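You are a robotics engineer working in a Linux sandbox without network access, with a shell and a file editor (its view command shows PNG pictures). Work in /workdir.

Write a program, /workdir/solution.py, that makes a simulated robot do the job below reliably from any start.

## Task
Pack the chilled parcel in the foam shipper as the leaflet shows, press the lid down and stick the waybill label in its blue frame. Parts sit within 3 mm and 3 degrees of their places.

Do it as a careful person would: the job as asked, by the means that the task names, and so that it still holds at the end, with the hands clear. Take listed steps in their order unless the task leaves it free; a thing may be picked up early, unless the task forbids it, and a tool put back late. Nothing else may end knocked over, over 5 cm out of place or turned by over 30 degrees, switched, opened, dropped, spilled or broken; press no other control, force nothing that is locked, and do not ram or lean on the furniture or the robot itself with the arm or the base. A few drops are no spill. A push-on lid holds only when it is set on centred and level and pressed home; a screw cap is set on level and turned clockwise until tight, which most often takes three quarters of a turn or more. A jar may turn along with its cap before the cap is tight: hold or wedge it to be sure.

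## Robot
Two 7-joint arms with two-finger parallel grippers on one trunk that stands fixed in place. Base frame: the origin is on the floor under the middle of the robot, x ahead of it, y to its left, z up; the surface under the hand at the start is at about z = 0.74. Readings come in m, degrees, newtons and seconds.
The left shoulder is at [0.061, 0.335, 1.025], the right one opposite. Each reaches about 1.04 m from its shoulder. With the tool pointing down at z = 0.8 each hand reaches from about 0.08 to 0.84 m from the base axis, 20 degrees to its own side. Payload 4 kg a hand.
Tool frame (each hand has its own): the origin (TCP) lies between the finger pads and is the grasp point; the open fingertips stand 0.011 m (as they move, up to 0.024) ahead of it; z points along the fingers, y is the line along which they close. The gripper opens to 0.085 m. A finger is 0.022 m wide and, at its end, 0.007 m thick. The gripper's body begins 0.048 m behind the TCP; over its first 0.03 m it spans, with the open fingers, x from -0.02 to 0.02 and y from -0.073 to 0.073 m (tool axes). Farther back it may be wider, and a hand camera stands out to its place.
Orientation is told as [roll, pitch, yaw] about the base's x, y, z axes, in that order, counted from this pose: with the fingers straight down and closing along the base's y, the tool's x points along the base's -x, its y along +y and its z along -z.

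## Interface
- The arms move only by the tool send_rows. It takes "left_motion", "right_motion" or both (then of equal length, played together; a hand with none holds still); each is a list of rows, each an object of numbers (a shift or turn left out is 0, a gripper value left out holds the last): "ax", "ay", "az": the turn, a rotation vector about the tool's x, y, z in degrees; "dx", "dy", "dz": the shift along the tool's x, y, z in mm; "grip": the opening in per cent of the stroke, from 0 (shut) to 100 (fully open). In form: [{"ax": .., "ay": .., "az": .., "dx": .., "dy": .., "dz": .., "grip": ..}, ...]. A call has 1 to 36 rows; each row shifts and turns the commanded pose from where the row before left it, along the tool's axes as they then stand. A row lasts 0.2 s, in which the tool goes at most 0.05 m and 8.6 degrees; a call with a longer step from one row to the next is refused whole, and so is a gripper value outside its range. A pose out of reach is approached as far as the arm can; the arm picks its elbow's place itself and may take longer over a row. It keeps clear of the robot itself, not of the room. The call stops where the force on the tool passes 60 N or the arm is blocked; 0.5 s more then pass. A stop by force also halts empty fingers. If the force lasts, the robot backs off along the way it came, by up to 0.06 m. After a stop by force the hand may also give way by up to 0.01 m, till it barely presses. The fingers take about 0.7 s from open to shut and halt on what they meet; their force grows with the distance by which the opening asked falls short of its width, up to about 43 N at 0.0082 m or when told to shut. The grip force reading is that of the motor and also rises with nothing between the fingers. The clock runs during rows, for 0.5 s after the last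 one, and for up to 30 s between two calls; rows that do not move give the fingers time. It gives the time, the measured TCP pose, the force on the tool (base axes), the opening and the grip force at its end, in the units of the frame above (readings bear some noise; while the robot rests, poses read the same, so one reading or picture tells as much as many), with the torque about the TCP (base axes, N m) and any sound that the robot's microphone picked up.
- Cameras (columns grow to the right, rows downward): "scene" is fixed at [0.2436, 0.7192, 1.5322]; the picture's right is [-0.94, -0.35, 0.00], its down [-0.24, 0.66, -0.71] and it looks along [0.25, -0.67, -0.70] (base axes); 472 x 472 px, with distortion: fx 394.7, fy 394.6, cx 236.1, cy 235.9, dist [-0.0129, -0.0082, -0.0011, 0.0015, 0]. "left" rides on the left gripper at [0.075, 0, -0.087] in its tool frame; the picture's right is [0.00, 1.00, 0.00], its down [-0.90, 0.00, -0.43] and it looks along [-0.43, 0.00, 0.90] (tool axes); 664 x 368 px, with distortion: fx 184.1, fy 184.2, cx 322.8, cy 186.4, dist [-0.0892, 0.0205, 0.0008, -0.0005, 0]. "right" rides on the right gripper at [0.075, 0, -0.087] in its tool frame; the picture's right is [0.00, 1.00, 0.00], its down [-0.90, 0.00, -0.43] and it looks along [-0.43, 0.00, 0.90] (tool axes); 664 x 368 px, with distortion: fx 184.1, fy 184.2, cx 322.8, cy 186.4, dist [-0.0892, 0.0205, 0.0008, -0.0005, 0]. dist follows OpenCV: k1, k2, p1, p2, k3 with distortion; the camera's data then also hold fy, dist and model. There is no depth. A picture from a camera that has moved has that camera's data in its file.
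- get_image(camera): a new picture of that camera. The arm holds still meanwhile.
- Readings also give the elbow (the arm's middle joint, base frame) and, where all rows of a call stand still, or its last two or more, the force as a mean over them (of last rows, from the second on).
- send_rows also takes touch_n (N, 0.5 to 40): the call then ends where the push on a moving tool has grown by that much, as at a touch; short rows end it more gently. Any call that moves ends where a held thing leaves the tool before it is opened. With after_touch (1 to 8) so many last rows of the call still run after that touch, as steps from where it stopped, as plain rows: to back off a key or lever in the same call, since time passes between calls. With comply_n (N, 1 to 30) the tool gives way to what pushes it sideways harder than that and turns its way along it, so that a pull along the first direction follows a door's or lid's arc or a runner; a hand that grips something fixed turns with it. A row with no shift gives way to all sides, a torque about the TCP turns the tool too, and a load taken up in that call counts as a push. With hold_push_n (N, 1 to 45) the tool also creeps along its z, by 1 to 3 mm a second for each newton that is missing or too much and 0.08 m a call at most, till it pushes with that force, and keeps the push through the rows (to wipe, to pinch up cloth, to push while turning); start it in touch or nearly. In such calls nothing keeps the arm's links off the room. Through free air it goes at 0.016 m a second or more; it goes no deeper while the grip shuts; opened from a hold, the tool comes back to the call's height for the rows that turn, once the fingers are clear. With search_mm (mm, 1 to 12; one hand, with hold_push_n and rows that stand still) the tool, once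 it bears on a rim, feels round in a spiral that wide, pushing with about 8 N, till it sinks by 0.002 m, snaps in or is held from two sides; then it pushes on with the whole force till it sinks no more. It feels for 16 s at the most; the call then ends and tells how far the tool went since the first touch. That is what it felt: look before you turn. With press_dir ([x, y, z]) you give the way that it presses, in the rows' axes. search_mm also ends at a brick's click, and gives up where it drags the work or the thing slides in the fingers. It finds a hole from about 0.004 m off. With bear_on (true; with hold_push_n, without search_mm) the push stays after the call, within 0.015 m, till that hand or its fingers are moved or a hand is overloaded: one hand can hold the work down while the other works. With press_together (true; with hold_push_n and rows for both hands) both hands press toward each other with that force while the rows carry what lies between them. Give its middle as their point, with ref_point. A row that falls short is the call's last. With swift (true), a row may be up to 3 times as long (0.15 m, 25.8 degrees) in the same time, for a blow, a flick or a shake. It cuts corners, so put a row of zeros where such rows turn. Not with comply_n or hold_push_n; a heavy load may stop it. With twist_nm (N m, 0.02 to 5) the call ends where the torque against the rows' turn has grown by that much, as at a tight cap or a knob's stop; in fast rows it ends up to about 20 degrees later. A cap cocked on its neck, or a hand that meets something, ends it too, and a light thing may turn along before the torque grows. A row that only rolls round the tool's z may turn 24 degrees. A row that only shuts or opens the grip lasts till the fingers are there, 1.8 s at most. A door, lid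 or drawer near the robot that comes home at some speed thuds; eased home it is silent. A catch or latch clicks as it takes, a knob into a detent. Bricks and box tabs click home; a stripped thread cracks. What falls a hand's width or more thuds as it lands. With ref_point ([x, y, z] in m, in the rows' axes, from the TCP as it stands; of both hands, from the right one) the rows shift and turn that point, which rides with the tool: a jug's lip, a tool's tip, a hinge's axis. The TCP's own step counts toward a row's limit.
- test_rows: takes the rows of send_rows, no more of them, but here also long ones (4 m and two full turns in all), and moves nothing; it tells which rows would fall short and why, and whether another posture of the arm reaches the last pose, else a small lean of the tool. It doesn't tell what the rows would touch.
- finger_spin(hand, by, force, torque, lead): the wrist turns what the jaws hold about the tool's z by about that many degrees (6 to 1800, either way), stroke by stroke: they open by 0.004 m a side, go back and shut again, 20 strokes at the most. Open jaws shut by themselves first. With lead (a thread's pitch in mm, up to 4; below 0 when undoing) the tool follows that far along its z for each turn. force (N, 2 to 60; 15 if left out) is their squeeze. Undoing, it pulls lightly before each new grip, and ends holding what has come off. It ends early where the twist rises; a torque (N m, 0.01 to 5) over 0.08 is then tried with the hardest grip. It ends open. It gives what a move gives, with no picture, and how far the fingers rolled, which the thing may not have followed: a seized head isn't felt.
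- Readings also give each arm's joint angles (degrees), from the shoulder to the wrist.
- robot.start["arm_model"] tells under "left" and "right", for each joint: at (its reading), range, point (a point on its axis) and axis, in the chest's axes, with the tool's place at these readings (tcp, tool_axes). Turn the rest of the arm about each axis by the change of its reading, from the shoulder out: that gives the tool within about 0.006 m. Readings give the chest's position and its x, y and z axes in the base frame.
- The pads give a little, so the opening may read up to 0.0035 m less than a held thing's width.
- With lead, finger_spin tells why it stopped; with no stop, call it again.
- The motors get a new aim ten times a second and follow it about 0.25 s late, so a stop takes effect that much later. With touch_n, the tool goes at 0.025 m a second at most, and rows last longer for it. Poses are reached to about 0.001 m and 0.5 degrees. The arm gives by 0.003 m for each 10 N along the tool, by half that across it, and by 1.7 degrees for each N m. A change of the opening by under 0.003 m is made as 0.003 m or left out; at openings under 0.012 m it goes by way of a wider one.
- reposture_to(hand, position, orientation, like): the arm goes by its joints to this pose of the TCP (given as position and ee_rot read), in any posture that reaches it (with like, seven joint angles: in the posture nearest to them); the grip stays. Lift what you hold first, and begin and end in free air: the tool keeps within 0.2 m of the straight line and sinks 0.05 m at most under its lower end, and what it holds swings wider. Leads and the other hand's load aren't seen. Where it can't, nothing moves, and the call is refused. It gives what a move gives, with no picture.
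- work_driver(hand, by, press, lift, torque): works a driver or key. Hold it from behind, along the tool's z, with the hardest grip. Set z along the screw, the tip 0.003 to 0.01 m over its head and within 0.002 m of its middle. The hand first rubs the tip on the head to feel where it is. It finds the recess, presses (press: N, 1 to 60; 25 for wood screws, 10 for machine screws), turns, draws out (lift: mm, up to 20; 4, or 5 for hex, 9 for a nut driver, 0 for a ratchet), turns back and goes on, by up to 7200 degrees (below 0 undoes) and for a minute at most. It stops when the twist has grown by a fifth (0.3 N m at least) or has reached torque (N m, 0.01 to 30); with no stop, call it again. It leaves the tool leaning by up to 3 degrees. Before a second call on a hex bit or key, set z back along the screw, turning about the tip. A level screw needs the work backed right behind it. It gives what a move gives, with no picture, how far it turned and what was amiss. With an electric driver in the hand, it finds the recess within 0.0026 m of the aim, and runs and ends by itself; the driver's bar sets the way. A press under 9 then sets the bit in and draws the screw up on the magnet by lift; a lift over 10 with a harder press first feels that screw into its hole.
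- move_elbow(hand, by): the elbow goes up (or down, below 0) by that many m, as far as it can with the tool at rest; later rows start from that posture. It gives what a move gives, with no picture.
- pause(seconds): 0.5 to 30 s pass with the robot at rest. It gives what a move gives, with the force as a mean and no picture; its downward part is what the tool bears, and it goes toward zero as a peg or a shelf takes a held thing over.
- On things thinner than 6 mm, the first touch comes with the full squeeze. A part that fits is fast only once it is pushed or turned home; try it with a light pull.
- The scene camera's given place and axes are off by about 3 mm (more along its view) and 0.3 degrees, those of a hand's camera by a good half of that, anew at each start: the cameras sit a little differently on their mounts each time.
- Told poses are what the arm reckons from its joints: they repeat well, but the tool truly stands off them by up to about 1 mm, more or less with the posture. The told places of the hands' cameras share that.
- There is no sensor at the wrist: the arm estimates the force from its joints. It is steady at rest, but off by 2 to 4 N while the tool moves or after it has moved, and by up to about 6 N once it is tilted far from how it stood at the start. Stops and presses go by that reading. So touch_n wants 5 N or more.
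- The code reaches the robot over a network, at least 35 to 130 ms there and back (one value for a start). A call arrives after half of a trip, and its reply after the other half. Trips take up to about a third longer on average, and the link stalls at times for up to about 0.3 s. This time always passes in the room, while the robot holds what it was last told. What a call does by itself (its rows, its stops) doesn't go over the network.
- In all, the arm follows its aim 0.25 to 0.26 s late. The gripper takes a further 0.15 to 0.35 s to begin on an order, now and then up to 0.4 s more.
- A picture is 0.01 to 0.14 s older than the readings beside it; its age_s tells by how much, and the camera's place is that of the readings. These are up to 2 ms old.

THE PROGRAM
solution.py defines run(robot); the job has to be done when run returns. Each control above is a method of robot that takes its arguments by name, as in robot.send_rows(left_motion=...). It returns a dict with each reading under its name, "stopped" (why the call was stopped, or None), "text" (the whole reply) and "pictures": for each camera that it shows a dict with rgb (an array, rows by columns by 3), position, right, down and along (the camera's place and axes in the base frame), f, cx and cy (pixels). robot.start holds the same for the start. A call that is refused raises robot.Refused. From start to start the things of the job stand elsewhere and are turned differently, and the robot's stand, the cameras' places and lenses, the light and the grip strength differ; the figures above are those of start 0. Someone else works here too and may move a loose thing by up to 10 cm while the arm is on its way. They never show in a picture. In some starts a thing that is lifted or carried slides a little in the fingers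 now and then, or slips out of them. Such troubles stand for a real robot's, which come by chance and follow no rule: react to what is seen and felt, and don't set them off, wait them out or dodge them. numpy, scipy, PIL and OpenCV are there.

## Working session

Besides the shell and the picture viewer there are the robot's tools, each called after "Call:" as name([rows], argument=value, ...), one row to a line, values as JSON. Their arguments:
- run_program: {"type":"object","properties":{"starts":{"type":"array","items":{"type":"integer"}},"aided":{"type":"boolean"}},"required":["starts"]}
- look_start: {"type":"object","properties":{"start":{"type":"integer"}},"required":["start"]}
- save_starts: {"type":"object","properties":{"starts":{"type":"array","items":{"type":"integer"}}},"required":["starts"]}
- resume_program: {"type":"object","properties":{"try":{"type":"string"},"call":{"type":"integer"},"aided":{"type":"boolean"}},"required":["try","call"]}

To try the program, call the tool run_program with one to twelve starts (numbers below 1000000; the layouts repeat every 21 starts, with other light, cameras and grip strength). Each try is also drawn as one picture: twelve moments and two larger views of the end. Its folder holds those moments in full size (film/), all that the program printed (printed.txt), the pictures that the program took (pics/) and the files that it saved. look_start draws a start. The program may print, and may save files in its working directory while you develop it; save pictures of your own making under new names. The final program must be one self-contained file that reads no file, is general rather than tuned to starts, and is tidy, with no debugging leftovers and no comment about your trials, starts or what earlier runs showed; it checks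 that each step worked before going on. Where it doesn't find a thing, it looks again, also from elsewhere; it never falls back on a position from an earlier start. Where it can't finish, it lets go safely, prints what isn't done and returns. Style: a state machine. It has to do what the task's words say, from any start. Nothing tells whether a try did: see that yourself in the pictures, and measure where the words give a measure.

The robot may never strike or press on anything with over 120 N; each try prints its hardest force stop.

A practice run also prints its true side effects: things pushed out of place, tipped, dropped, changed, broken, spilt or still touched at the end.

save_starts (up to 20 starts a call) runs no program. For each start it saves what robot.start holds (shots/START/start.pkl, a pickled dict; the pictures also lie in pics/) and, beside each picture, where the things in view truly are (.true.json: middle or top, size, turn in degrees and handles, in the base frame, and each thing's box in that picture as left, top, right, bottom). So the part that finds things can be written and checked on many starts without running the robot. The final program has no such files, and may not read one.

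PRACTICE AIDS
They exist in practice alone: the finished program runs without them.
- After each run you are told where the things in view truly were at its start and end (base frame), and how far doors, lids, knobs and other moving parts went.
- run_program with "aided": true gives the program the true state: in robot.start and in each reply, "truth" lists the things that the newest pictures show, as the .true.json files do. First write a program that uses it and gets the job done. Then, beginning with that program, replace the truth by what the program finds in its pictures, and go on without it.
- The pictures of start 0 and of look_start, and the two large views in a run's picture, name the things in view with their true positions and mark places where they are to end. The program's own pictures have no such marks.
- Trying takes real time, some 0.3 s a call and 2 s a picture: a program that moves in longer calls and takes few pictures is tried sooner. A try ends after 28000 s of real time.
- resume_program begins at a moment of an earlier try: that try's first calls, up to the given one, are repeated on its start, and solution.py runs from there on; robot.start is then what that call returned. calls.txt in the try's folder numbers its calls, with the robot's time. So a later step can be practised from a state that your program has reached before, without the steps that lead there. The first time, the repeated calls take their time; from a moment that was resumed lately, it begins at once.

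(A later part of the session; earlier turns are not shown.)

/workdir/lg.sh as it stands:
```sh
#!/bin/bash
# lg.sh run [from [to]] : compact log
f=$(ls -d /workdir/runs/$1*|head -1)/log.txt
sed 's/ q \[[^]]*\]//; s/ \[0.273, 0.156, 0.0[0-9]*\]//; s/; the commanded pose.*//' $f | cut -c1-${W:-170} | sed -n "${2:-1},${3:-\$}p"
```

```bash
cd /workdir && cat src/p40_kinds.py src/p45_room.py src/p50_arm.py
```

```text
# ---------------------------------------------------------------- the things of the job

def slab(half, bottom, top):
    return box_corners((-half[0], half[0]), (-half[1], half[1]), (bottom, top))


def facing(edges, eye, least):
    """Keeps the edges from whose dark side the eye looks, by at least the slope `least`."""
    rays = eye - edges.points
    return edges.only(-(rays * edges.bright).sum(1) > least * rays[:, 2])


class Body:
    """An upright box in a thing's axes, with its upright edges rounded by `radius`."""

    def __init__(self, half, bottom, top, centre=(0, 0), radius=0.0):
        self.centre = np.array([*centre, (bottom + top) / 2])
        self.half, self.radius = np.array([*half, (top - bottom) / 2]), radius
        if radius:
            self.corners = np.vstack([circle(radius, bottom, 12), circle(radius, top, 12)])
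        else:
            self.corners = slab(half, bottom, top) + [*centre, 0]

    def distance(self, points):
        q = np.abs(points - self.centre) - self.half + [self.radius, self.radius, 0]
        side = np.hypot(*np.maximum(q[:, :2], 0).T) + np.minimum(q[:, :2].max(1), 0) - self.radius
        return np.hypot(np.maximum(side, 0), np.maximum(q[:, 2], 0)) + np.minimum(np.maximum(side, q[:, 2]), 0)


class Kind:
    """What a kind of thing measures and looks like. `shape(eye)` gives the edges to fit, `layers` the cuts
    to search with, `period` the turn after which it looks the same (None: any)."""

    def __init__(self, name, bodies, shape, layers=(), period=180, base=TABLE):
        self.name, self.bodies, self.shape = name, bodies, shape
        self.layers, self.period, self.base = layers, period, base
        self.corners = np.vstack([body.corners for body in bodies])
        self.size = np.hypot(*self.corners[:, :2].T).max()
        self.height = self.corners[:, 2].max()

    def find(self, views, area, count=1, guesses=()):
        """Up to `count` fits of such things standing in the area, the best first."""
        large = self.size > 0.05
        yaws = np.arange(0, self.period, 4 if large else 10) if self.period else [0.0]
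        fits = [(Fit(self.shape, pose, views, reaches=(8, 4, 2, 2)), 0.6) for pose in guesses]
        for pose, score in search(self.layers, yaws, views, area, self.base, 0.004 if large else 0.003, count + 3):
            # A single picture places a thing poorly along the line of sight.
            sight = unit((pose.p - views[0].camera.p) * [1, 1, 0])
            fits += [(Fit(self.shape, pose.moved(sight * shift), views, reaches=(8, 4, 2, 2)), score)
                     for shift in ((0, -0.012, 0.012) if len(views) == 1 else (0,))]
        found = []
        for fit, _ in sorted(fits, key=lambda pair: -pair[0].share - pair[1]):
            if fit.good(0.45) and all(np.linalg.norm(fit.pose.p - other.pose.p) > 0.025 for other in found):
                found.append(fit)
        return found[:count]


SHIPPER_OUTSIDE = rectangle("light", SHIPPER_HALF, LEDGE)
SHIPPER_INSIDE = rectangle("light", CAVITY_HALF, LIP, bright_inside=False)
LID_EDGES = [rectangle("light", SHIPPER_HALF, LID_TOP),
             rectangle("blue", np.add(FRAME_HALF, FRAME_LINE / 2), LID_TOP, trim=0.007),
             rectangle("blue", np.subtract(FRAME_HALF, FRAME_LINE / 2), LID_TOP, bright_inside=False, trim=0.007)]
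LABEL_EDGES = rectangle("light", LABEL_HALF, 0.0, pitch=0.004)
RACK_EDGES = rectangle("brown", RACK_HALF, RACK_TOP)
BOTTLE_PIECES = [np.vstack([circle(0.0175, 0.078), circle(0.0175, 0.058)]),
                 np.vstack([circle(0.017, 0.058), circle(0.026, 0.045), circle(0.026, 0.034)])]


def shipper_shape(eye):
    return [facing(SHIPPER_OUTSIDE, eye, -1.0), facing(SHIPPER_INSIDE, eye, 0.15)]


def rack_shape(eye):
    return [facing(RACK_EDGES, eye, -0.3)]


def bottle_kind(name, colour):
    bodies = [Body((r, r), bottom, top, radius=r)
              for r, bottom, top in ((0.026, 0, 0.047), (0.0215, 0.047, 0.053), (0.0175, 0.053, 0.078))]
    layers = [Layer("is " + colour, z, (r, r), r) for z, r in ((0.077, 0.0175), (0.042, 0.026))]
    return Kind(name, bodies, lambda eye: [silhouette(colour, BOTTLE_PIECES, eye)], layers, None)


def divider_kind(name, length):
    half = (length / 2, 0.0015)
    top = rectangle("brown", half, 0.044, pitch=0.004, trim=0.001)
    return Kind(name, [Body(half, 0, 0.044)], lambda eye: [top])


WALL = 0.0175 / 2
SHIPPER = Kind("shipper",
               [Body(SHIPPER_HALF, 0, FLOOR)]
               + [Body((SHIPPER_HALF[0], WALL), 0, LIP, (0, s * (CAVITY_HALF[1] + WALL))) for s in (-1, 1)]
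               + [Body((WALL, SHIPPER_HALF[1]), 0, LIP, (s * (CAVITY_HALF[0] + WALL), 0)) for s in (-1, 1)]
               + [Body((0.0035, CAVITY_HALF[1]), 0, WALL_TOP, (s * CROSS_WALL, 0)) for s in (-1, 1)],
               shipper_shape,
               [Layer("is white", LEDGE, SHIPPER_HALF, shows=(-0.015, -0.002)),
                Layer("is white", LIP, CAVITY_HALF, shows=(0.001, 0.008), lacks=(-0.010, -0.002))])
LID = Kind("lid",
           [Body(SHIPPER_HALF, 0, LID_TOP)] + [Body(HANDLE_HALF, LID_TOP, HANDLE_TOP, (s * HANDLE_AT, 0)) for s in (-1, 1)],
           lambda eye: LID_EDGES,
           [Layer("is white", LID_TOP, SHIPPER_HALF, shows=(-0.03, -0.002)),
            Layer("is ink", LID_TOP, FRAME_HALF, shows=(-0.002, 0.002), lacks=(0.006, 0.012))])
LABEL = Kind("waybill label", [Body(LABEL_HALF, 0, 0.0005)], lambda eye: [LABEL_EDGES],
             [Layer("is paper", 0.0, LABEL_HALF, shows=(-0.012, -0.001))], base=TABLE + LABEL_LEVEL)
RACK = Kind("divider rack", [Body(RACK_HALF, 0, 0.013)], rack_shape,
            [Layer("is brown", RACK_TOP, RACK_HALF, shows=(-0.03, -0.002))])
CHILLI = bottle_kind("chilli sauce bottle", "red")
HONEY = bottle_kind("honey bottle", "yellow")
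BRICK = Kind("ice brick", [Body((0.0275, 0.0095), 0, 0.068)],
             lambda eye: [silhouette("blue", [slab((0.027, 0.009), 0.0005, 0.0675)], eye)],
             [Layer("is blue", z, (0.0275, 0.0095)) for z in (0.066, 0.035, 0.003)])
LONG_DIVIDER = divider_kind("long divider", 0.179)
SHORT_DIVIDER = divider_kind("short divider", 0.118)


# ---------------------------------------------------------------- the room

class Thing:
    """A thing of the job where it was last seen; `place` is its place in the shipper once it is packed."""

    def __init__(self, kind, pose):
        self.kind, self.pose, self.place = kind, pose, None


LEAFLET = Body((0.215, 0.05), 0, 0.31, (0.045, -0.05))
LEAFLET_FOOT = Pose((0, -0.064, 0), turn((1, 0, 0), 30))
NEXT_STATIONS = [Body((0.25, 0.2), 0, 0.10, (-0.73, 0.08)), Body((0.2, 0.1), 0, 0.27, (-0.78, -0.17)),
                 Body((0.2, 0.3), 0, 0.09, (0.85, 0.1))]
BACK_WALL = Body((1.0, 0.1), 0, 1.0, (0, -0.35))
TABLE_TOP = Body((2.0, 2.0), TABLE - 0.1, TABLE)
DISPENSER = Body((0.054, 0.056), -LABEL_LEVEL, 0, (0.021, 0))


class Room:
    """What stands on the table. The fixed furniture is placed from the divider rack, whose y faces the robot."""

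    def __init__(self):
        self.things, self.dispenser = [], None

    def all(self, kind):
        return [thing for thing in self.things if thing.kind is kind]

    def one(self, kind):
        return next(iter(self.all(kind)), None)

    def move(self, thing, pose):
        """Notes a thing's new pose. What is packed goes along with the shipper."""
        if thing.kind.period:
            spin = pose.yaw - thing.pose.yaw
            pose = pose @ Pose.flat(0, 0, 0, wrap(spin, thing.kind.period) - spin)
        if thing.kind is SHIPPER:
            for packed in self.things:
                if packed.place:
                    packed.pose = pose @ thing.pose.inv() @ packed.pose
        thing.pose = pose

    def obstacles(self, without=None):
        found = [(Pose(), [TABLE_TOP])] + [(t.pose, t.kind.bodies) for t in self.things if t is not without]
        if self.dispenser:
            found.append((self.dispenser, [DISPENSER]))
        for rack in self.all(RACK):
            found += [(rack.pose @ LEAFLET_FOOT, [LEAFLET]), (rack.pose, NEXT_STATIONS + [BACK_WALL])]
        return found

    def gaps(self, points, without=None, heed=0.04):
        """The distances of these points from each obstacle that lies within `heed` of them."""
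        gaps = [heed]
        for pose, bodies in self.obstacles(without):
            local = pose.local(points)
            low, high = local.min(0) - heed, local.max(0) + heed
            gaps += [body.distance(local).min() for body in bodies
                     if (body.centre + body.half > low).all() and (body.centre - body.half < high).all()]
        return np.array(gaps)

    def highest(self, without=None):
        return max([TABLE + 0.095] + [t.pose.p[2] + t.kind.height for t in self.things if t is not without])


# ---------------------------------------------------------------- the arms

DOWN = np.diag([-1.0, 1.0, -1.0])


class Setback(Exception):
    """A step that didn't work out."""


def between(a, b, step, twist=0.0):
    """Poses along the straight way from a to b, at most `step` apart, turning by `twist` about the vertical."""
    rest = turn_vector(a.R.T @ turn(UP, -twist) @ b.R)
    count = int(np.ceil(max(np.linalg.norm(b.p - a.p) / step, (abs(twist) + np.linalg.norm(rest)) / 8, 1)))
    return [Pose(a.p + (b.p - a.p) * t,
                 turn(UP, twist * t) @ a.R @ Rotation.from_rotvec(rest * t, degrees=True).as_matrix())
            for t in np.arange(1, count + 1) / count]


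class Link:
    """The robot's controls, and the newest readings."""

    def __init__(self, robot):
        self.robot, self.readings = robot, dict(robot.start)

    def call(self, control, **arguments):
        try:
            reply = getattr(self.robot, control)(**arguments)
        except self.robot.Refused as refusal:
            raise Setback(f"{control} was refused: {refusal}") from refusal
        self.readings.update(reply)
        return reply


class Arm:
    """One arm with its camera. `aim` is the pose that it was last sent to."""

    def __init__(self, link, hand):
        self.link, self.hand = link, hand
        chest = Pose(link.readings["chest position"], np.array(link.readings["chest axes"]).T)
        self.kinematics = Kinematics(link.readings["arm_model"][hand], chest)
        self.aim, self.opening = self.pose, FULL_OPENING
        self.mount, self.gain = Pose(), 1.0
        self.rest = Pose((0.42, 0.45 * self.kinematics.outward, 1.02), hand_axes(0))

    def reading(self, name):
        return self.link.readings[f"{self.hand}_{name}"]

    @property
    def pose(self):
        turned = Rotation.from_euler("xyz", self.reading("ee_rot"), degrees=True).as_matrix()
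        return Pose(self.reading("position"), turned @ DOWN)

    @property
    def width(self):
        return self.reading("gripper_width")

    def is_at(self, pose, distance, angle):
        return np.linalg.norm(self.pose.p - pose.p) < distance and self.pose.angle_to(pose) < angle

    def follow(self, path, opening=None, **options):
        """Goes along the poses, one a row. Tells whether the hand came to the last one."""
        path = [self.aim] + path + path[-1:]
        rows = [dict(zip(("dx", "dy", "dz", "ax", "ay", "az"),
                         np.r_[1000 * a.local(b.p), turn_vector(a.R.T @ b.R)].tolist()))
                for a, b in zip(path, path[1:])]
        if opening is not None:
            rows[0]["grip"], self.opening = 100 * opening / FULL_OPENING, opening
        for first in range(0, len(rows), 36):
            part = rows[first:first + 36]
            reply = self.link.call("send_rows", **{self.hand + "_motion": part}, **options)
            self.aim = path[first + len(part)]
            came = not reply["stopped"] and self.is_at(self.aim, 0.012, 4)
            if not came or not self.is_at(self.aim, 0.0022, 1.2):
                self.aim = self.pose
            if not came:
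                return False
        return True

    def line(self, goal, step=0.03, **options):
        return self.follow(between(self.aim, goal, step), **options)

    def settle(self, goal):
        """Takes out what the hand stands off the goal, and gives the aim at which it stands best."""
        for _ in range(3):
            off = goal.p - self.pose.p
            if np.hypot(*off[:2]) < 0.0005 and abs(off[2]) < 0.001 and self.pose.angle_to(goal) < 0.6:
                break
            self.line(Pose(self.aim.p + 0.8 * off, goal.R))
        return self.aim

    def grip(self, opening):
        self.opening = opening
        self.link.call("send_rows", **{self.hand + "_motion": [{"grip": 100 * opening / FULL_OPENING}]})

    def reposture(self, goal):
        angles, _ = self.kinematics.posture(goal, 0.733)
        if angles is None:
            raise Setback(f"the {self.hand} arm can't reach there")
        orientation = Rotation.from_matrix(goal.R @ DOWN).as_euler("xyz", degrees=True)
        reply = self.link.call("reposture_to", hand=self.hand, position=goal.p.tolist(),
                               orientation=orientation.tolist(), like=angles.tolist())
        self.aim = goal if self.is_at(goal, 0.0022, 1.2) else self.pose
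        if reply["stopped"]:
            raise Setback(f"the {self.hand} arm was stopped")

    def within_reach(self, pose):
        """The pose, drawn in level toward the shoulder as far as the arm's length demands."""
        wrist = pose.p - self.kinematics.hand * pose.R[:, 2] - self.kinematics.shoulder
        spare = np.sqrt(max(0.727 ** 2 - wrist[2] ** 2, 0)) - np.hypot(*wrist[:2])
        return pose.moved(min(spare, 0) * unit(wrist * [1, 1, 0]))

    def twist_to(self, goal):
        """The turn about the vertical to the goal that keeps the wrist's last joint within its range."""
        x, y, z, w = Rotation.from_matrix(goal.R @ self.aim.R.T).as_quat()
        twist = wrap(np.degrees(2 * np.arctan2(z, w)))
        angles, _ = self.kinematics.posture(self.within_reach(goal), 0.733)
        if angles is None:
            return twist
        now, then = (bearing(p.p - self.kinematics.hand * p.R[:, 2] - self.kinematics.shoulder) for p in (self.aim, goal))
        roll = self.reading("joint angles")[6] + wrap(then - now) - angles[6]
        return roll + wrap(twist - roll)

    def travel(self, goal, room, load=None, opening=None):
        """Goes up, across over everything on the table, and down to the goal."""
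        shape = hand_points(FULL_OPENING)
        if load:
            shape = np.vstack([shape, load.in_hand.at(load.thing.kind.corners)])
        thing, twist = load and load.thing, self.twist_to(goal)
        level = room.highest(thing) + 0.014
        first, last = (pose.raised(max(0.0, level - pose.at(shape)[:, 2].min())) for pose in (self.aim, goal))
        routes = []
        for back, up in ((0, 0), (0.05, 0), (0.1, 0), (0.05, 0.05), (0.15, 0.05), (-0.08, 0.05)):
            detour = np.array([-back, 0, up])
            a, b = first.moved(detour), last.moved(detour)
            across = between(first, a, 0.04) + between(a, b, 0.046, twist) + between(b, last, 0.04)
            across = [self.within_reach(pose) for pose in across]
            routes.append((min(room.gaps(pose.at(shape), thing).min() for pose in across), across))
            if routes[-1][0] > 0.012:
                break
        across = max(routes, key=lambda route: route[0])[1]
        corners = [self.aim, self.within_reach(first)] + across + [goal]
        path = [pose for a, b in zip(corners, corners[1:]) if np.linalg.norm(a.p - b.p) > 2e-4 or a.angle_to(b) > 0.1
                for pose in between(a, b, 0.048 if b in across else 0.03)]
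        if not self.follow(path or [goal], opening):
            if self.link.readings["stopped"]:
                raise Setback(f"the {self.hand} arm was stopped on its way")
            self.reposture(self.within_reach(last))
        if not self.is_at(goal, 0.0022, 1.2) and not self.line(goal):
            raise Setback(f"the {self.hand} arm didn't get there")

    def view(self, picture):
        view = View(picture, self.mount, self.gain)
        view.hide_fingers(self.pose, self.width)
        return view

    def look(self):
        return self.view(self.link.robot.get_image(camera=self.hand)["pictures"][self.hand])
```

```bash
cd /workdir && cat src/p60_plan.py dev/d_log.py dev/xlib2.py dev/x9.py dev/x10.py dev/off.py
```

```text
# ---------------------------------------------------------------- grasps and places

class Place:
    """Where a part belongs, in the shipper's axes; it passes the rim shifted by `bias`.
    A place that isn't `packed` is a spot on the table, in the base's axes."""

    def __init__(self, kind, x, y, yaw=0.0, z=FLOOR, bias=(0, 0, 0), packed=True):
        self.kind, self.pose, self.bias, self.packed = kind, Pose.flat(x, y, z, yaw), np.array(bias, float), packed


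SIDES = (-1, 1)
PACKING = ([Place(LONG_DIVIDER, 0, 0)]
           + [Place(SHORT_DIVIDER, 0.030 * a, 0, 90) for a in SIDES]
           + [Place(HONEY, 0, 0.0304 * b) for b in SIDES]
           + [Place(CHILLI, 0.0604 * a, 0.0304 * b) for a in SIDES for b in SIDES]
           + [Place(BRICK, 0.1075 * a, 0.0305 * b, 90, bias=(-0.002 * a, -0.001 * b, 0)) for a in SIDES for b in SIDES]
           + [Place(LID, 0, 0, z=LEDGE)])


class Grasp:
    """A way to hold a thing. The pads meet it at `x` along it and reach from the height `low` up to its top;
    `side` and `pitch` turn the hand in the thing's axes; a divider may be tipped by `lean` in its rack."""

    def __init__(self, kind, width, opening, release, low, side, pitch, x=0.0, lean=0.0, cost=0.0):
        self.width, self.opening, self.release = width, opening, release
        self.depth = kind.height - low
        axes, swing = hand_axes(side, pitch), np.radians(pitch)
        back = self.depth / 2 * np.cos(swing)
        contact = np.array([x, 0, low + back * np.cos(swing) + 0.011 * abs(np.sin(swing))])
        self.tool = Pose(contact - (tip_ahead(width) - back) * axes[:, 2], axes)
        self.tipped = Pose(R=turn((1, 0, 0), lean))
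        self.cost = cost + abs(pitch) / 12 + (pitch / 30) ** 2 + (pitch < 0) + abs(lean) / 3


def divider_grasps(kind, offsets):
    return [Grasp(kind, 0.003, 0.020, 0.014, low, side, pitch, x, lean, cost) for low, cost in ((0.014, 0), (0.022, 4))
            for side in (0, 180) for x in offsets for pitch in (0, 12, 24, 33, 42, -12, -24)
            for lean in (0, 3, -3, 6, -6, 9, -9)]


def bottle_grasps(kind):
    return [Grasp(kind, 0.035, 0.055, 0.047, 0.059, side, pitch) for side in range(0, 360, 30)
            for pitch in (0, 12, 24, 36, -15, -30)]


PITCHES = (0, 10, 20, 30, 40, -10, -20, -30)
GRASPS = {
    LONG_DIVIDER: divider_grasps(LONG_DIVIDER, (0.0,)),
    SHORT_DIVIDER: divider_grasps(SHORT_DIVIDER, (-0.030, -0.021, 0.021, 0.030)),
    CHILLI: bottle_grasps(CHILLI),
    HONEY: bottle_grasps(HONEY),
    BRICK: [Grasp(BRICK, 0.019, 0.036, 0.026, 0.0495, side, pitch) for side in (0, 180) for pitch in PITCHES],
    LID: [Grasp(LID, 0.050, FULL_OPENING, FULL_OPENING, LID_TOP + 0.001, side, pitch, x) for side in (0, 180)
          for x in (-HANDLE_AT, HANDLE_AT) for pitch in PITCHES],
}
# Grasps that only serve to set a thing down nearer by.
SPARE_GRASPS = {BRICK: [Grasp(BRICK, 0.055, 0.075, 0.07, 0.04, side, pitch) for side in (90, 270) for pitch in PITCHES]}


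class Plan:
    """One part's move: the arm and grasp that take it, and its place, turned by `spin`."""

    def __init__(self, arm, thing, grasp, place, spin, cost):
        self.arm, self.thing, self.grasp, self.place, self.spin, self.cost = arm, thing, grasp, place, spin, cost
        self.in_hand = grasp.tool.inv()

    def pick(self):
        return self.thing.pose @ self.grasp.tipped @ self.grasp.tool

    def note_hold(self, tool):
        """Notes where the thing sits in fingers that have shut on it at this pose: they square it to the pads."""
        self.in_hand.p[[0, 2]] = tool.local(self.thing.pose.p)[[0, 2]]

    def target(self, room):
        frame = room.one(SHIPPER).pose if self.place.packed else Pose()
        return frame @ self.place.pose @ Pose.flat(0, 0, 0, self.spin)

    def put(self, room):
        return self.target(room) @ self.in_hand.inv()


def effort(room, arm, tool, opening, thing):
    """How awkward it is for the hand to come down to a pose: infinite if it is out of reach or blocked."""
    cost = arm.kinematics.posture(tool, 0.727)[1] + (min(0, arm.kinematics.outward * tool.p[1] + 0.08) / 0.08) ** 2
    if np.isfinite(cost):
        cost += arm.kinematics.posture(tool.raised(0.04), 0.733)[1]
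    if np.isfinite(cost):
        gaps = room.gaps(tool.at(hand_points(opening)), thing, heed=0.015)
        cost += np.inf if gaps.min() < 0.001 else 4 * ((1 - np.minimum(gaps, 0.015) / 0.015) ** 2).sum()
    return cost


def best_plan(room, arms, thing, grasps, target, place):
    """The easiest way to take a thing to the target pose, or None."""
    best, known = None, {}
    for arm in arms:
        for grasp in sorted(grasps, key=lambda grasp: grasp.cost):
            least = best.cost if best else np.inf
            cost = grasp.cost + 1.5 * arms.index(arm)
            if cost < least:
                cost += effort(room, arm, thing.pose @ grasp.tipped @ grasp.tool, grasp.opening, thing)
            for spin in range(0, 360, thing.kind.period or 30) if cost < least else ():
                tool = target @ Pose.flat(0, 0, 0, spin) @ grasp.tool
                key = (arm.hand, *np.round(tool.p, 4), *np.round(tool.R[:, 0], 3))
                if key not in known:
                    known[key] = effort(room, arm, tool, grasp.release, thing)
                if cost + known[key] < least:
                    least = cost + known[key]
                    best = Plan(arm, thing, grasp, place, spin, least)
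    return best


def staging_plan(room, arms, thing, target):
    """A way to set a thing down on a free spot from which it can be packed, or None."""
    kind = thing.kind
    spots = [Pose.flat(x, y, TABLE, yaw) for x in np.arange(0.34, 0.7, 0.04) for y in np.arange(-0.44, 0.45, 0.04)
             for yaw in (0, 45, 90, 135)[:4 if kind.period else 1]]
    spots.sort(key=lambda spot: np.linalg.norm(spot.p - thing.pose.p))
    free = (spot for spot in spots if np.sort(room.gaps(spot.at(kind.corners) + 0.02 * UP, thing))[1:2].min(initial=1) > 0.035)
    for spot in itertools.islice(free, 40):
        place = Place(kind, *spot.p[:2], spot.yaw, TABLE, packed=False)
        plan = best_plan(room, arms, thing, GRASPS[kind] + SPARE_GRASPS.get(kind, []), spot, place)
        if plan and best_plan(room, arms, Thing(kind, spot), GRASPS[kind], target, place):
            return plan
    return None


# ================= development wrapper (not part of the final program) =================
import pickle, time, traceback, os, sys
_LOG = open('log.txt', 'w', buffering=1)
def dlog(*a): print(*a, file=_LOG)
NAMES = {SHIPPER: 'foam shipper', LID: 'foam lid', LABEL: 'waybill label', CHILLI: 'chilli sauce bottle', HONEY: 'honey bottle',
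         BRICK: 'ice brick', LONG_DIVIDER: 'long divider', SHORT_DIVIDER: 'short divider'}
def r1(v, k=1000): return np.round(np.array(v) * k, 1).tolist()
class Spy:
    def __init__(s, robot, n0=0):
        s._r, s.Refused, s.start, s.n, s.truth, s.pics, s.state, s.job = robot, robot.Refused, robot.start, n0, robot.start.get('truth'), [], '', None
        s.first = {}
    def __getattr__(s, name):
        f = getattr(s._r, name)
        def call(**kw):
            r = f(**kw); s.n += 1
            if name == 'get_image':
                s.truth = r.get('truth')
                s.pics.append((s.state, kw['camera'], r['pictures'][kw['camera']], {k: v for k, v in s.job.link.readings.items() if k not in ('pictures', 'truth', 'arm_model')}, s.truth, s.n))
                with open('pics.pkl', 'ab') as fh: pickle.dump(s.pics.pop(), fh)
                s.report(kw['camera'])
            else:
                h = kw.get('hand') or ('left' if 'left_motion' in kw else 'right')
                if h + '_position' in r:
                    extra = [l for l in r['text'].split('\n') if l and not any(l.startswith(k) for k in ('clock', 'left_', 'right_', 'chest', 'left joints', 'right joints'))]
                    dlog('  #%d t%.1f %s %s n%d' % (s.n, r['clock'], name[:5], h[0], len(kw.get(h + '_motion', []))), r[h + '_position'], 'F', r[h + '_contact_force'], 'w', r[h + '_gripper_width'], r[h + '_grasp_force'],
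                         'q', np.round(r[h + '_joint angles']).astype(int).tolist(), ' '.join(extra)[:200])
            return r
        return call
    def true(s, thing, near):
        T = [t for t in s.truth or [] if t['name'] == NAMES.get(thing.kind)]
        return min(T, key=lambda t: np.linalg.norm(np.array(t['centre']) - near), default=None)
    def report(s, cam):
        job = s.job; plan = job.plan
        msg = '  #%d pic %s' % (s.n, cam)
        if s.truth and plan:
            th = plan.thing; held = s.state in ('carry', 'insert', 'take', 'seek_shipper') 
            pose = plan.arm.pose @ plan.in_hand if held else th.pose
            mid = pose.at([0, 0, th.kind.height / 2]); t = s.true(th, mid)
            if t:
                frame = plan.arm.pose.R if held else job.room.one(SHIPPER).pose.R if th.place else np.eye(3)
                yaw = wrap(t['yaw'] + (90 if th.kind in (BRICK, LABEL) else 0) - pose.yaw, 180) if th.kind.period else 0
                msg += ' | true-believed %s %s yaw %.1f tilt %s' % ('tool' if held else 'box' if th.place else 'base', r1((np.array(t['centre']) - mid) @ frame), yaw, t['tilt'])
            sh = job.room.one(SHIPPER); t = s.true(sh, sh.pose.p)
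            if t: msg += ' | shipper %s %.1f' % (r1((np.array(t['centre']) - sh.pose.p)[:2]), wrap(t['yaw'] - sh.pose.yaw, 180))
        dlog(msg)
_fit_init = Fit.__init__
def _fit(self, shape, guess, *a, **k):
    _fit_init(self, shape, guess, *a, **k)
    caller = sys._getframe(1).f_code.co_name
    if caller not in ('find', '<listcomp>', 'racked'):
        R = sys._getframe(1).f_locals['tool'].R if caller == 'check_hold' else np.eye(3)
        dlog('     fit[%s] share %.2f n%d shift %s turn %.1f' % (caller, self.share, self.seen, r1((self.pose.p - guess.p) @ R), self.pose.angle_to(guess)))
Fit.__init__ = _fit
KIND_LIST = [SHIPPER, LID, LABEL, RACK, CHILLI, HONEY, BRICK, LONG_DIVIDER, SHORT_DIVIDER]
class Pk(pickle.Pickler):
    def persistent_id(s, o):
        if isinstance(o, Kind): return ('kind', o.name)
        if isinstance(o, Place) and o in PACKING: return ('place', PACKING.index(o))
        if isinstance(o, Link): return ('link', 0)
        if type(o).__name__ in ('Pose', 'Thing', 'Room', 'Arm', 'Kinematics', 'Plan', 'Grasp', 'Place') and False: return None
class Un(pickle.Unpickler):
    def persistent_load(s, p): return [k for k in KIND_LIST if k.name == p[1]][0] if p[0] == 'kind' else PACKING[p[1]] if p[0] == 'place' else s.link
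    def find_class(s, m, n): return globals()[n] if n in globals() and isinstance(globals()[n], type) else super().find_class(m, n)
def snapshot(job, state, n):
    import types
    mod = sys.modules.setdefault(Pose.__module__, types.ModuleType(Pose.__module__))
    for k, v in globals().items():
        if isinstance(v, type) and v.__module__ == Pose.__module__: setattr(mod, k, v)
    os.makedirs('snap', exist_ok=True)
    with open('snap/%04d_%s.pkl' % (n, state), 'wb') as f:
        Pk(f).dump({k: v for k, v in job.__dict__.items() if not callable(v)})
RESUME = None; STOP_AT = None; HOOK = None
def run(robot):
    spy = Spy(robot)
    if RESUME:
        spy.n = int(os.path.basename(RESUME[0]).split('_')[0])
        job = Job.__new__(Job); link = Link(spy); u = Un(open(RESUME[0], 'rb')); u.link = link
        job.__dict__.update(u.load())
    else:
        job = Job(spy)
    spy.job = job
    def traced(name):
        f = getattr(Job, name)
        def state():
            spy.state = name; t0 = time.process_time()
            p = job.plan
            dlog('== %s #%d t%.1f %s' % (name, spy.n, job.link.readings.get('clock', 0), ('%s %s pitch %d lean %d depth %d cost %.0f' % (p.thing.kind.name, p.arm.hand, np.degrees(np.arcsin(p.grasp.tool.R[2, 0])), p.grasp.tipped.tilt, p.grasp.depth * 1000, p.cost)) if p and name == 'approach' else ''))
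            if name in SNAP_STATES: snapshot(job, name, spy.n)
            if STOP_AT and STOP_AT(job, name): return None
            try:
                return f(job)
            except Setback as e:
                dlog('!! setback', e); raise
        state.__name__ = name
        return state
    for name in STATE_NAMES:
        if hasattr(Job, name): setattr(job, name, traced(name))
    try:
        if HOOK: HOOK(job, spy)
        else: job.run(getattr(job, RESUME[1])) if RESUME else job.run()
    except Exception:
        dlog(traceback.format_exc()); print(traceback.format_exc()[-600:])
    dlog('== end t%.1f' % job.link.readings.get('clock', 0))
STATE_NAMES = 'survey choose approach take carry insert inspect press_lid recover seek_shipper take_label'.split()
SNAP_STATES = 'choose press_lid recover take_label'.split()
def tr(spy, *names):
    for t in spy.truth or []:
        if t['name'] in names: dlog('     truth', t['name'], t['centre'], 'yaw', t['yaw'], 'tilt', t['tilt'], t['foot_top_z'], t['size'])
def snap_path(run, n):
    import glob
    return glob.glob('/workdir/runs/%s/snap/%04d_*.pkl' % (run, n))[0]
def relink(job, spy):
    job.link = Link(spy)
    for a in job.arms: a.link = job.link
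RESUME=(snap_path('009_start3',257),'choose')
FREE6=freedoms(("shift",(1,0,0),0.005),("shift",(0,1,0),0.005),("shift",UP,0.008),("turn",UP,3),("turn",(1,0,0),3),("turn",(0,1,0),3))
def seat(job,spy,off=(0,0,0),dz=0.001):
    job.choose(); plan=job.plan; arm=plan.arm; room=job.room
    job.approach(); lid=plan.thing
    pick=plan.pick(); arm.line(pick.raised(0.02)); arm.line(pick,0.01); arm.settle(pick); arm.grip(0); arm.follow([arm.aim]*2); plan.note_hold(arm.pose)
    arm.line(pick.raised(0.05),0.006)
    target=plan.target(room); put=(target@Pose.flat(off[0]/1000,off[1]/1000,0.039,off[2]))@plan.in_hand.inv()
    entry=put.raised(0.006); arm.travel(put.raised(0.02),room,plan)
    arm.line(entry,0.005); put=put.moved(arm.settle(entry).p-entry.p)
    arm.line(put.raised(dz),0.003); arm.look(); tr(spy,'foam lid','foam shipper')
    arm.grip(FULL_OPENING); arm.follow([arm.aim]*2)
    arm.line(Pose(target.p-0.03*pick.R[:,0],hand_axes(bearing(arm.aim.R[:,0]))).at_height(0.95))
    f=Fit(LID.shape,target,[arm.look()],FREE6,reaches=(8,4,2,2)); tr(spy,'foam lid','foam shipper')
    lid.pose=Pose.flat(*f.pose.p[:2],target.p[2],f.pose.yaw); lid.place=plan.place
def level_axes(az,pitch,flip):
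    z=heading(az)*np.cos(np.radians(pitch))-UP*np.sin(np.radians(pitch)); x=heading(az+90*flip)
    return np.column_stack([x,np.cross(z,x),z])
def pinch(job,spy,arm,pitch=15,flip=1):
    room=job.room; label=room.one(LABEL)
    axes=level_axes(0,pitch,flip); tip=np.array([-0.047,0,0]); tool=label.pose@Pose(tip-tip_ahead(0)*axes[:,2],axes)
    back=tool.moved(-0.03*label.pose.R[:,0])
    arm.grip(0.025); arm.reposture(holder(label.pose,-0.07,0,0.06,40,flip)); arm.line(back); arm.line(tool,0.008); arm.settle(tool); arm.grip(0)
    return tool
def holder(frame,a,b,h,pitch,flip=1):
    axes=level_axes(0,pitch,flip); return frame@Pose(np.array([a,b,h])-tip_ahead(0)*axes[:,2],axes)
def HOOK(job,spy):
    seat(job,spy,(0,-3.5,-1.5)); room=job.room
    obs,arm=job.arms; lid=room.one(LID); top=lid.pose.raised(LID_TOP)
    def see(tag):
        dlog(tag); obs.look(); tr(spy,'waybill label','foam lid')
    def presser(a,b,h): return top@Pose((a,b,h+tip_ahead(0)),hand_axes(0))
    obs.travel(presser(0.0,0,0.03),room,opening=0)
    obs.line(presser(0,0,0.001),0.005); obs.follow([obs.aim]*16,hold_push_n=35); see('lid pressed')
    obs.aim=obs.pose; obs.line(presser(0.06,0,0.06)); see('off')
    tool=pinch(job,spy,arm)
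    arm.line(tool.raised(0.03),0.005); arm.line(holder(room.one(LABEL).pose,-0.03,0,0.17,30),0.015)
    arm.line(holder(top,-0.05,0,0.12,35),0.02)
    arm.line(holder(top,-0.04,0,0.018,35),0.006); arm.look(); see('h18')
    arm.grip(0.012); arm.line(arm.aim.moved(-0.04*arm.aim.R[:,2]),0.005); arm.line(arm.aim.raised(0.08).moved([0,-0.15,0]),0.02); see('released')
    def drag(b):
        obs.line(presser(0,b,0.006)); obs.line(presser(0,b,-0.002),0.003); obs.line(presser(0,b+0.006,-0.002),0.002); see('dragged')
        obs.line(presser(0,b,-0.002),0.002); obs.line(presser(0,b,0.01)); see('back')
    drag(0)
    for n in (6,12,25):
        obs.line(presser(0,0,0.001),0.005); obs.follow([obs.aim]*12,hold_push_n=n); see('pressed %d'%n)
        obs.aim=obs.pose; obs.line(presser(0,0,0.02)); drag(0)
    dlog([t for t in spy.truth if t['name']=='waybill label'])
def HOOK(job,spy):
    seat(job,spy,(-3.5,0,0)); assert [t for t in spy.truth if t["name"]=="foam lid"][0]["tilt"]==0; room=job.room
    arm,obs=job.arms; lid=room.one(LID); top=lid.pose.raised(LID_TOP)
    def see(tag):
        dlog(tag); arm.look(); tr(spy,'foam lid','foam shipper')
    def presser(a,b,h): return top@Pose((a,b,h+tip_ahead(0)),hand_axes(0))
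    def pull():
        g=top@Pose((HANDLE_AT,0,0.003+tip_ahead(0.07)),hand_axes(0))
        arm.line(g.raised(0.03),opening=FULL_OPENING); arm.line(g,0.01); arm.grip(0.069); arm.line(g.raised(0.008),0.002); see('pulled')
        arm.line(g,0.004); arm.grip(FULL_OPENING); arm.line(g.raised(0.03))
    pull()
    for n in (10,20,32,45):
        arm.line(presser(0,0,0.03),opening=0); arm.line(presser(0,0,0.001),0.005); arm.follow([arm.aim]*16,hold_push_n=n); see('pressed %d'%n)
        arm.line(arm.aim.raised(0.04),0.01); arm.line(presser(0,0,0.03)); pull()
import glob,pickle,time,sys,os,json
_src=''.join(open(f).read() for f in sorted(glob.glob('/workdir/src/p*.py')))
open('/tmp/lib_all.py','w').write(_src)
sys.path.insert(0,'/tmp')
from lib_all import *
np.set_printoptions(precision=4,suppress=True,linewidth=160)
DOWN=np.diag([-1.0,1.0,-1.0])
def tool(rd,h): return Pose(rd[h+'_position'],Rotation.from_euler('xyz',rd[h+'_ee_rot'],degrees=True).as_matrix()@DOWN)
def mkview(l,mount=None,gain=1.0):
    v=View(l[2],mount,gain)
    if l[1]!='scene': v.hide_fingers(tool(l[3],l[1]),l[3][l[1]+'_gripper_width'])
    return v
def gain_of(ls):
    c=np.vstack([mkview(l).table_colours() for l in ls])
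    return TABLE_COLOUR/np.median(c,0)
def tpose(t):
    yaw=t['yaw']+(90 if t['name'] in('ice brick','waybill label') else 0)
    return Pose.flat(t['centre'][0],t['centre'][1],t['foot_top_z'][0],yaw)
def start_truth(s):
    out=[]
    for c in ('scene','left','right'):
        for t in json.load(open(f'/workdir/shots/{s%21}/pics/000_{c}.true.json'))['things']:
            if not any(o['name']==t['name'] and o['centre']==t['centre'] for o in out): out.append(t)
    return out
def overlay(v,items,sc=2):
    im=cv2.resize(np.clip(v.rgb,0,255).astype(np.uint8)[...,::-1].copy(),None,fx=sc,fy=sc,interpolation=cv2.INTER_CUBIC)
    m=cv2.resize(v.clear,None,fx=sc,fy=sc,interpolation=cv2.INTER_NEAREST)<0.5
    im[m]=(im[m]*0.7+np.array([0,60,0])).astype(np.uint8)
    for shape,pose in items:
        for e in shape(pose.local(v.camera.p)):
            if len(e.points):
                for u in v.project(pose.at(e.points)):
                    cv2.circle(im,(int((u[0]+.5)*sc),int((u[1]+.5)*sc)),1,(255,0,255),-1)
    return im
KINDS={'foam shipper':SHIPPER,'foam lid':LID,'waybill label':LABEL,'chilli sauce bottle':CHILLI,'honey bottle':HONEY,'ice brick':BRICK}
def load_pics(run):
    run=glob.glob('/workdir/runs/'+run+'*')[0] if not run.startswith('/') else run
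    out={}
    with open(run+'/pics.pkl','rb') as f:
        while True:
            try: l=pickle.load(f); out[l[5]]=l
            except EOFError: break
    return out
class Un(pickle.Unpickler):
    def persistent_load(s,p): return [k for k in (SHIPPER,LID,LABEL,RACK,CHILLI,HONEY,BRICK,LONG_DIVIDER,SHORT_DIVIDER) if k.name==p[1]][0] if p[0]=='kind' else PACKING[p[1]] if p[0]=='place' else None
    def find_class(s,m,n): return globals()[n] if n in globals() and isinstance(globals()[n],type) else super().find_class(m,n)
def load_snap(run,n=10**9):
    run=glob.glob('/workdir/runs/'+run+'*')[0]
    fs=[f for f in sorted(glob.glob(run+'/snap/*.pkl'))]
    f=([f for f in fs if int(os.path.basename(f)[:4])<=n] or fs[:1])[-1]
    return Un(open(f,'rb')).load()
def runview(run,n,P=None):
    P=P or load_pics(run); l=P[n]; S=load_snap(run,n)
    a=[a for a in S['arms'] if a.hand==l[1]]
    return (mkview(l,a[0].mount,a[0].gain) if a else mkview(l)),l,S
```

View /workdir/start0/pics/000_scene.png

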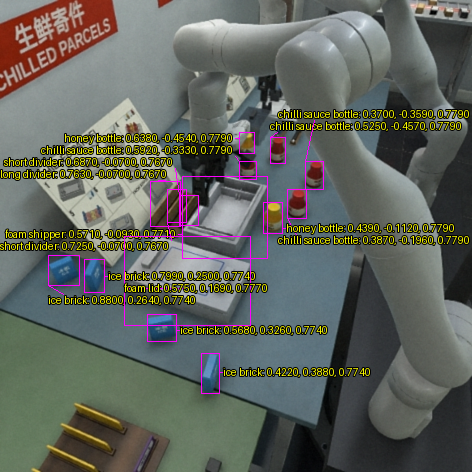

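```bash
cd /workdir && ls runs | tr '\n' ' '; ls runs/009_start5; W=200 ./lg.sh 009_start5 | grep -n "setback\|refused\|stopped\|force" | head -20
```

```text
002_start2 003_start2 004_start2 005_start3 006_start19 007_start0 007_start1 007_start12 007_start13 007_start14 007_start5 007_start6 007_start8 008_start0 008_start3 009_start0 009_start12 009_start19 009_start3 009_start5 009_start8 010_start3 011_start3 012_start3 013_start3 014_start3 015_start3 016_start3 017_start3 018_start3 019_start3 020_start3 021_start3 calls.txt
film
film.png
log.txt
pics
pics.pkl
printed.txt
snap
solution.py
51:  #42 t107.6 send_ r n22 [0.5397, -0.029, 0.7939] F [0.1, -1.3, -0.8] w 0.0027 21.1 stopped in row 21 (right hand): the force on the tool changed by as much as was asked
77:  #57 t145.8 send_ r n22 [0.5085, -0.0535, 0.7925] F [1.5, 0.3, -0.2] w 0.0027 21.4 stopped in row 21 (right hand): the force on the tool changed by as much as was asked
99:!! setback reposture_to was refused: it found no way there; nothing moved
104:!! setback reposture_to was refused: it found no way there; nothing moved
109:!! setback reposture_to was refused: it found no way there; nothing moved
121:  #81 t210.6 send_ r n22 [0.511, 0.0069, 0.794] F [0.3, -0.4, 0.9] w 0.0027 21.3 stopped in row 21 (right hand): the force on the tool changed by as much as was asked
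147:  #97 t237.8 send_ r n22 [0.5718, -0.0291, 0.837] F [1.5, -1.1, -0.2] w 0.0357 25.3 stopped in row 21 (right hand): the force on the tool changed by as much as was asked
171:  #111 t261.4 send_ r n22 [0.5103, -0.0243, 0.8376] F [-0.6, -1.2, 1.2] w 0.0357 25.9 stopped in row 20 (right hand): the force on the tool changed by as much as was asked
200:  #130 t289.9 send_ r n22 [0.5655, -0.0898, 0.8363] F [-0.2, -0.9, -0.1] w 0.036 26.3 stopped in row 22 (right hand): the force on the tool changed by as much as was asked
225:  #145 t313.5 send_ r n22 [0.5048, -0.0835, 0.8365] F [-1.6, -0.5, -0.1] w 0.036 25.6 stopped in row 21 (right hand): the force on the tool changed by as much as was asked
251:  #161 t339.1 send_ r n22 [0.5772, 0.0324, 0.8359] F [0.5, 0.1, 0.9] w 0.036 25.8 stopped in row 21 (right hand): the force on the tool changed by as much as was asked
278:  #178 t366.7 send_ r n22 [0.5158, 0.0359, 0.8375] F [-0.3, 0.3, -1.9] w 0.0357 26.2 stopped in row 21 (right hand): the force on the tool changed by as much as was asked
300:  #193 t388.3 send_ l n16 [0.565, 0.2672, 0.9244] F [1.9, -0.5, 0.1] w 0.0 20.0 heard: thud stopped in row 6 (left hand): the held thing left the tool
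301:!! setback the left arm was stopped on its way
323:  #207 t411.6 send_ l n22 [0.5588, -0.1356, 0.8303] F [0.8, -1.5, 0.1] w 0.019 25.6 stopped in row 21 (left hand): the force on the tool changed by as much as was asked
347:  #221 t437.6 send_ l n22 [0.5011, -0.1303, 0.8269] F [0.9, -2.2, 0.3] w 0.0187 25.0 stopped in row 22 (left hand): the force on the tool changed by as much as was asked
374:  #238 t464.9 send_ l n22 [0.5814, 0.0789, 0.835] F [0.0, -1.4, 1.7] w 0.0187 25.7 stopped in row 17 (left hand): the force on the tool changed by as much as was asked
402:  #256 t492.8 send_ l n22 [0.5165, 0.0842, 0.8295] F [1.2, -0.6, -0.1] w 0.019 25.8 stopped in row 21 (left hand): the force on the tool changed by as much as was asked
428:  #272 t518.7 send_ l n12 [0.5502, 0.0771, 0.8835] F [-0.1, 0.6, 3.3] w 0.0133 25.4 stopped in row 7 (left hand): the force on the tool changed by as much as was asked
438:  #278 t528.4 send_ l n17 [0.5404, -0.0274, 0.8794] F [0.2, -4.9, 0.5] w 0.0153 26.1 stopped in row 13 (left hand): the force on the tool changed by as much as was asked
```

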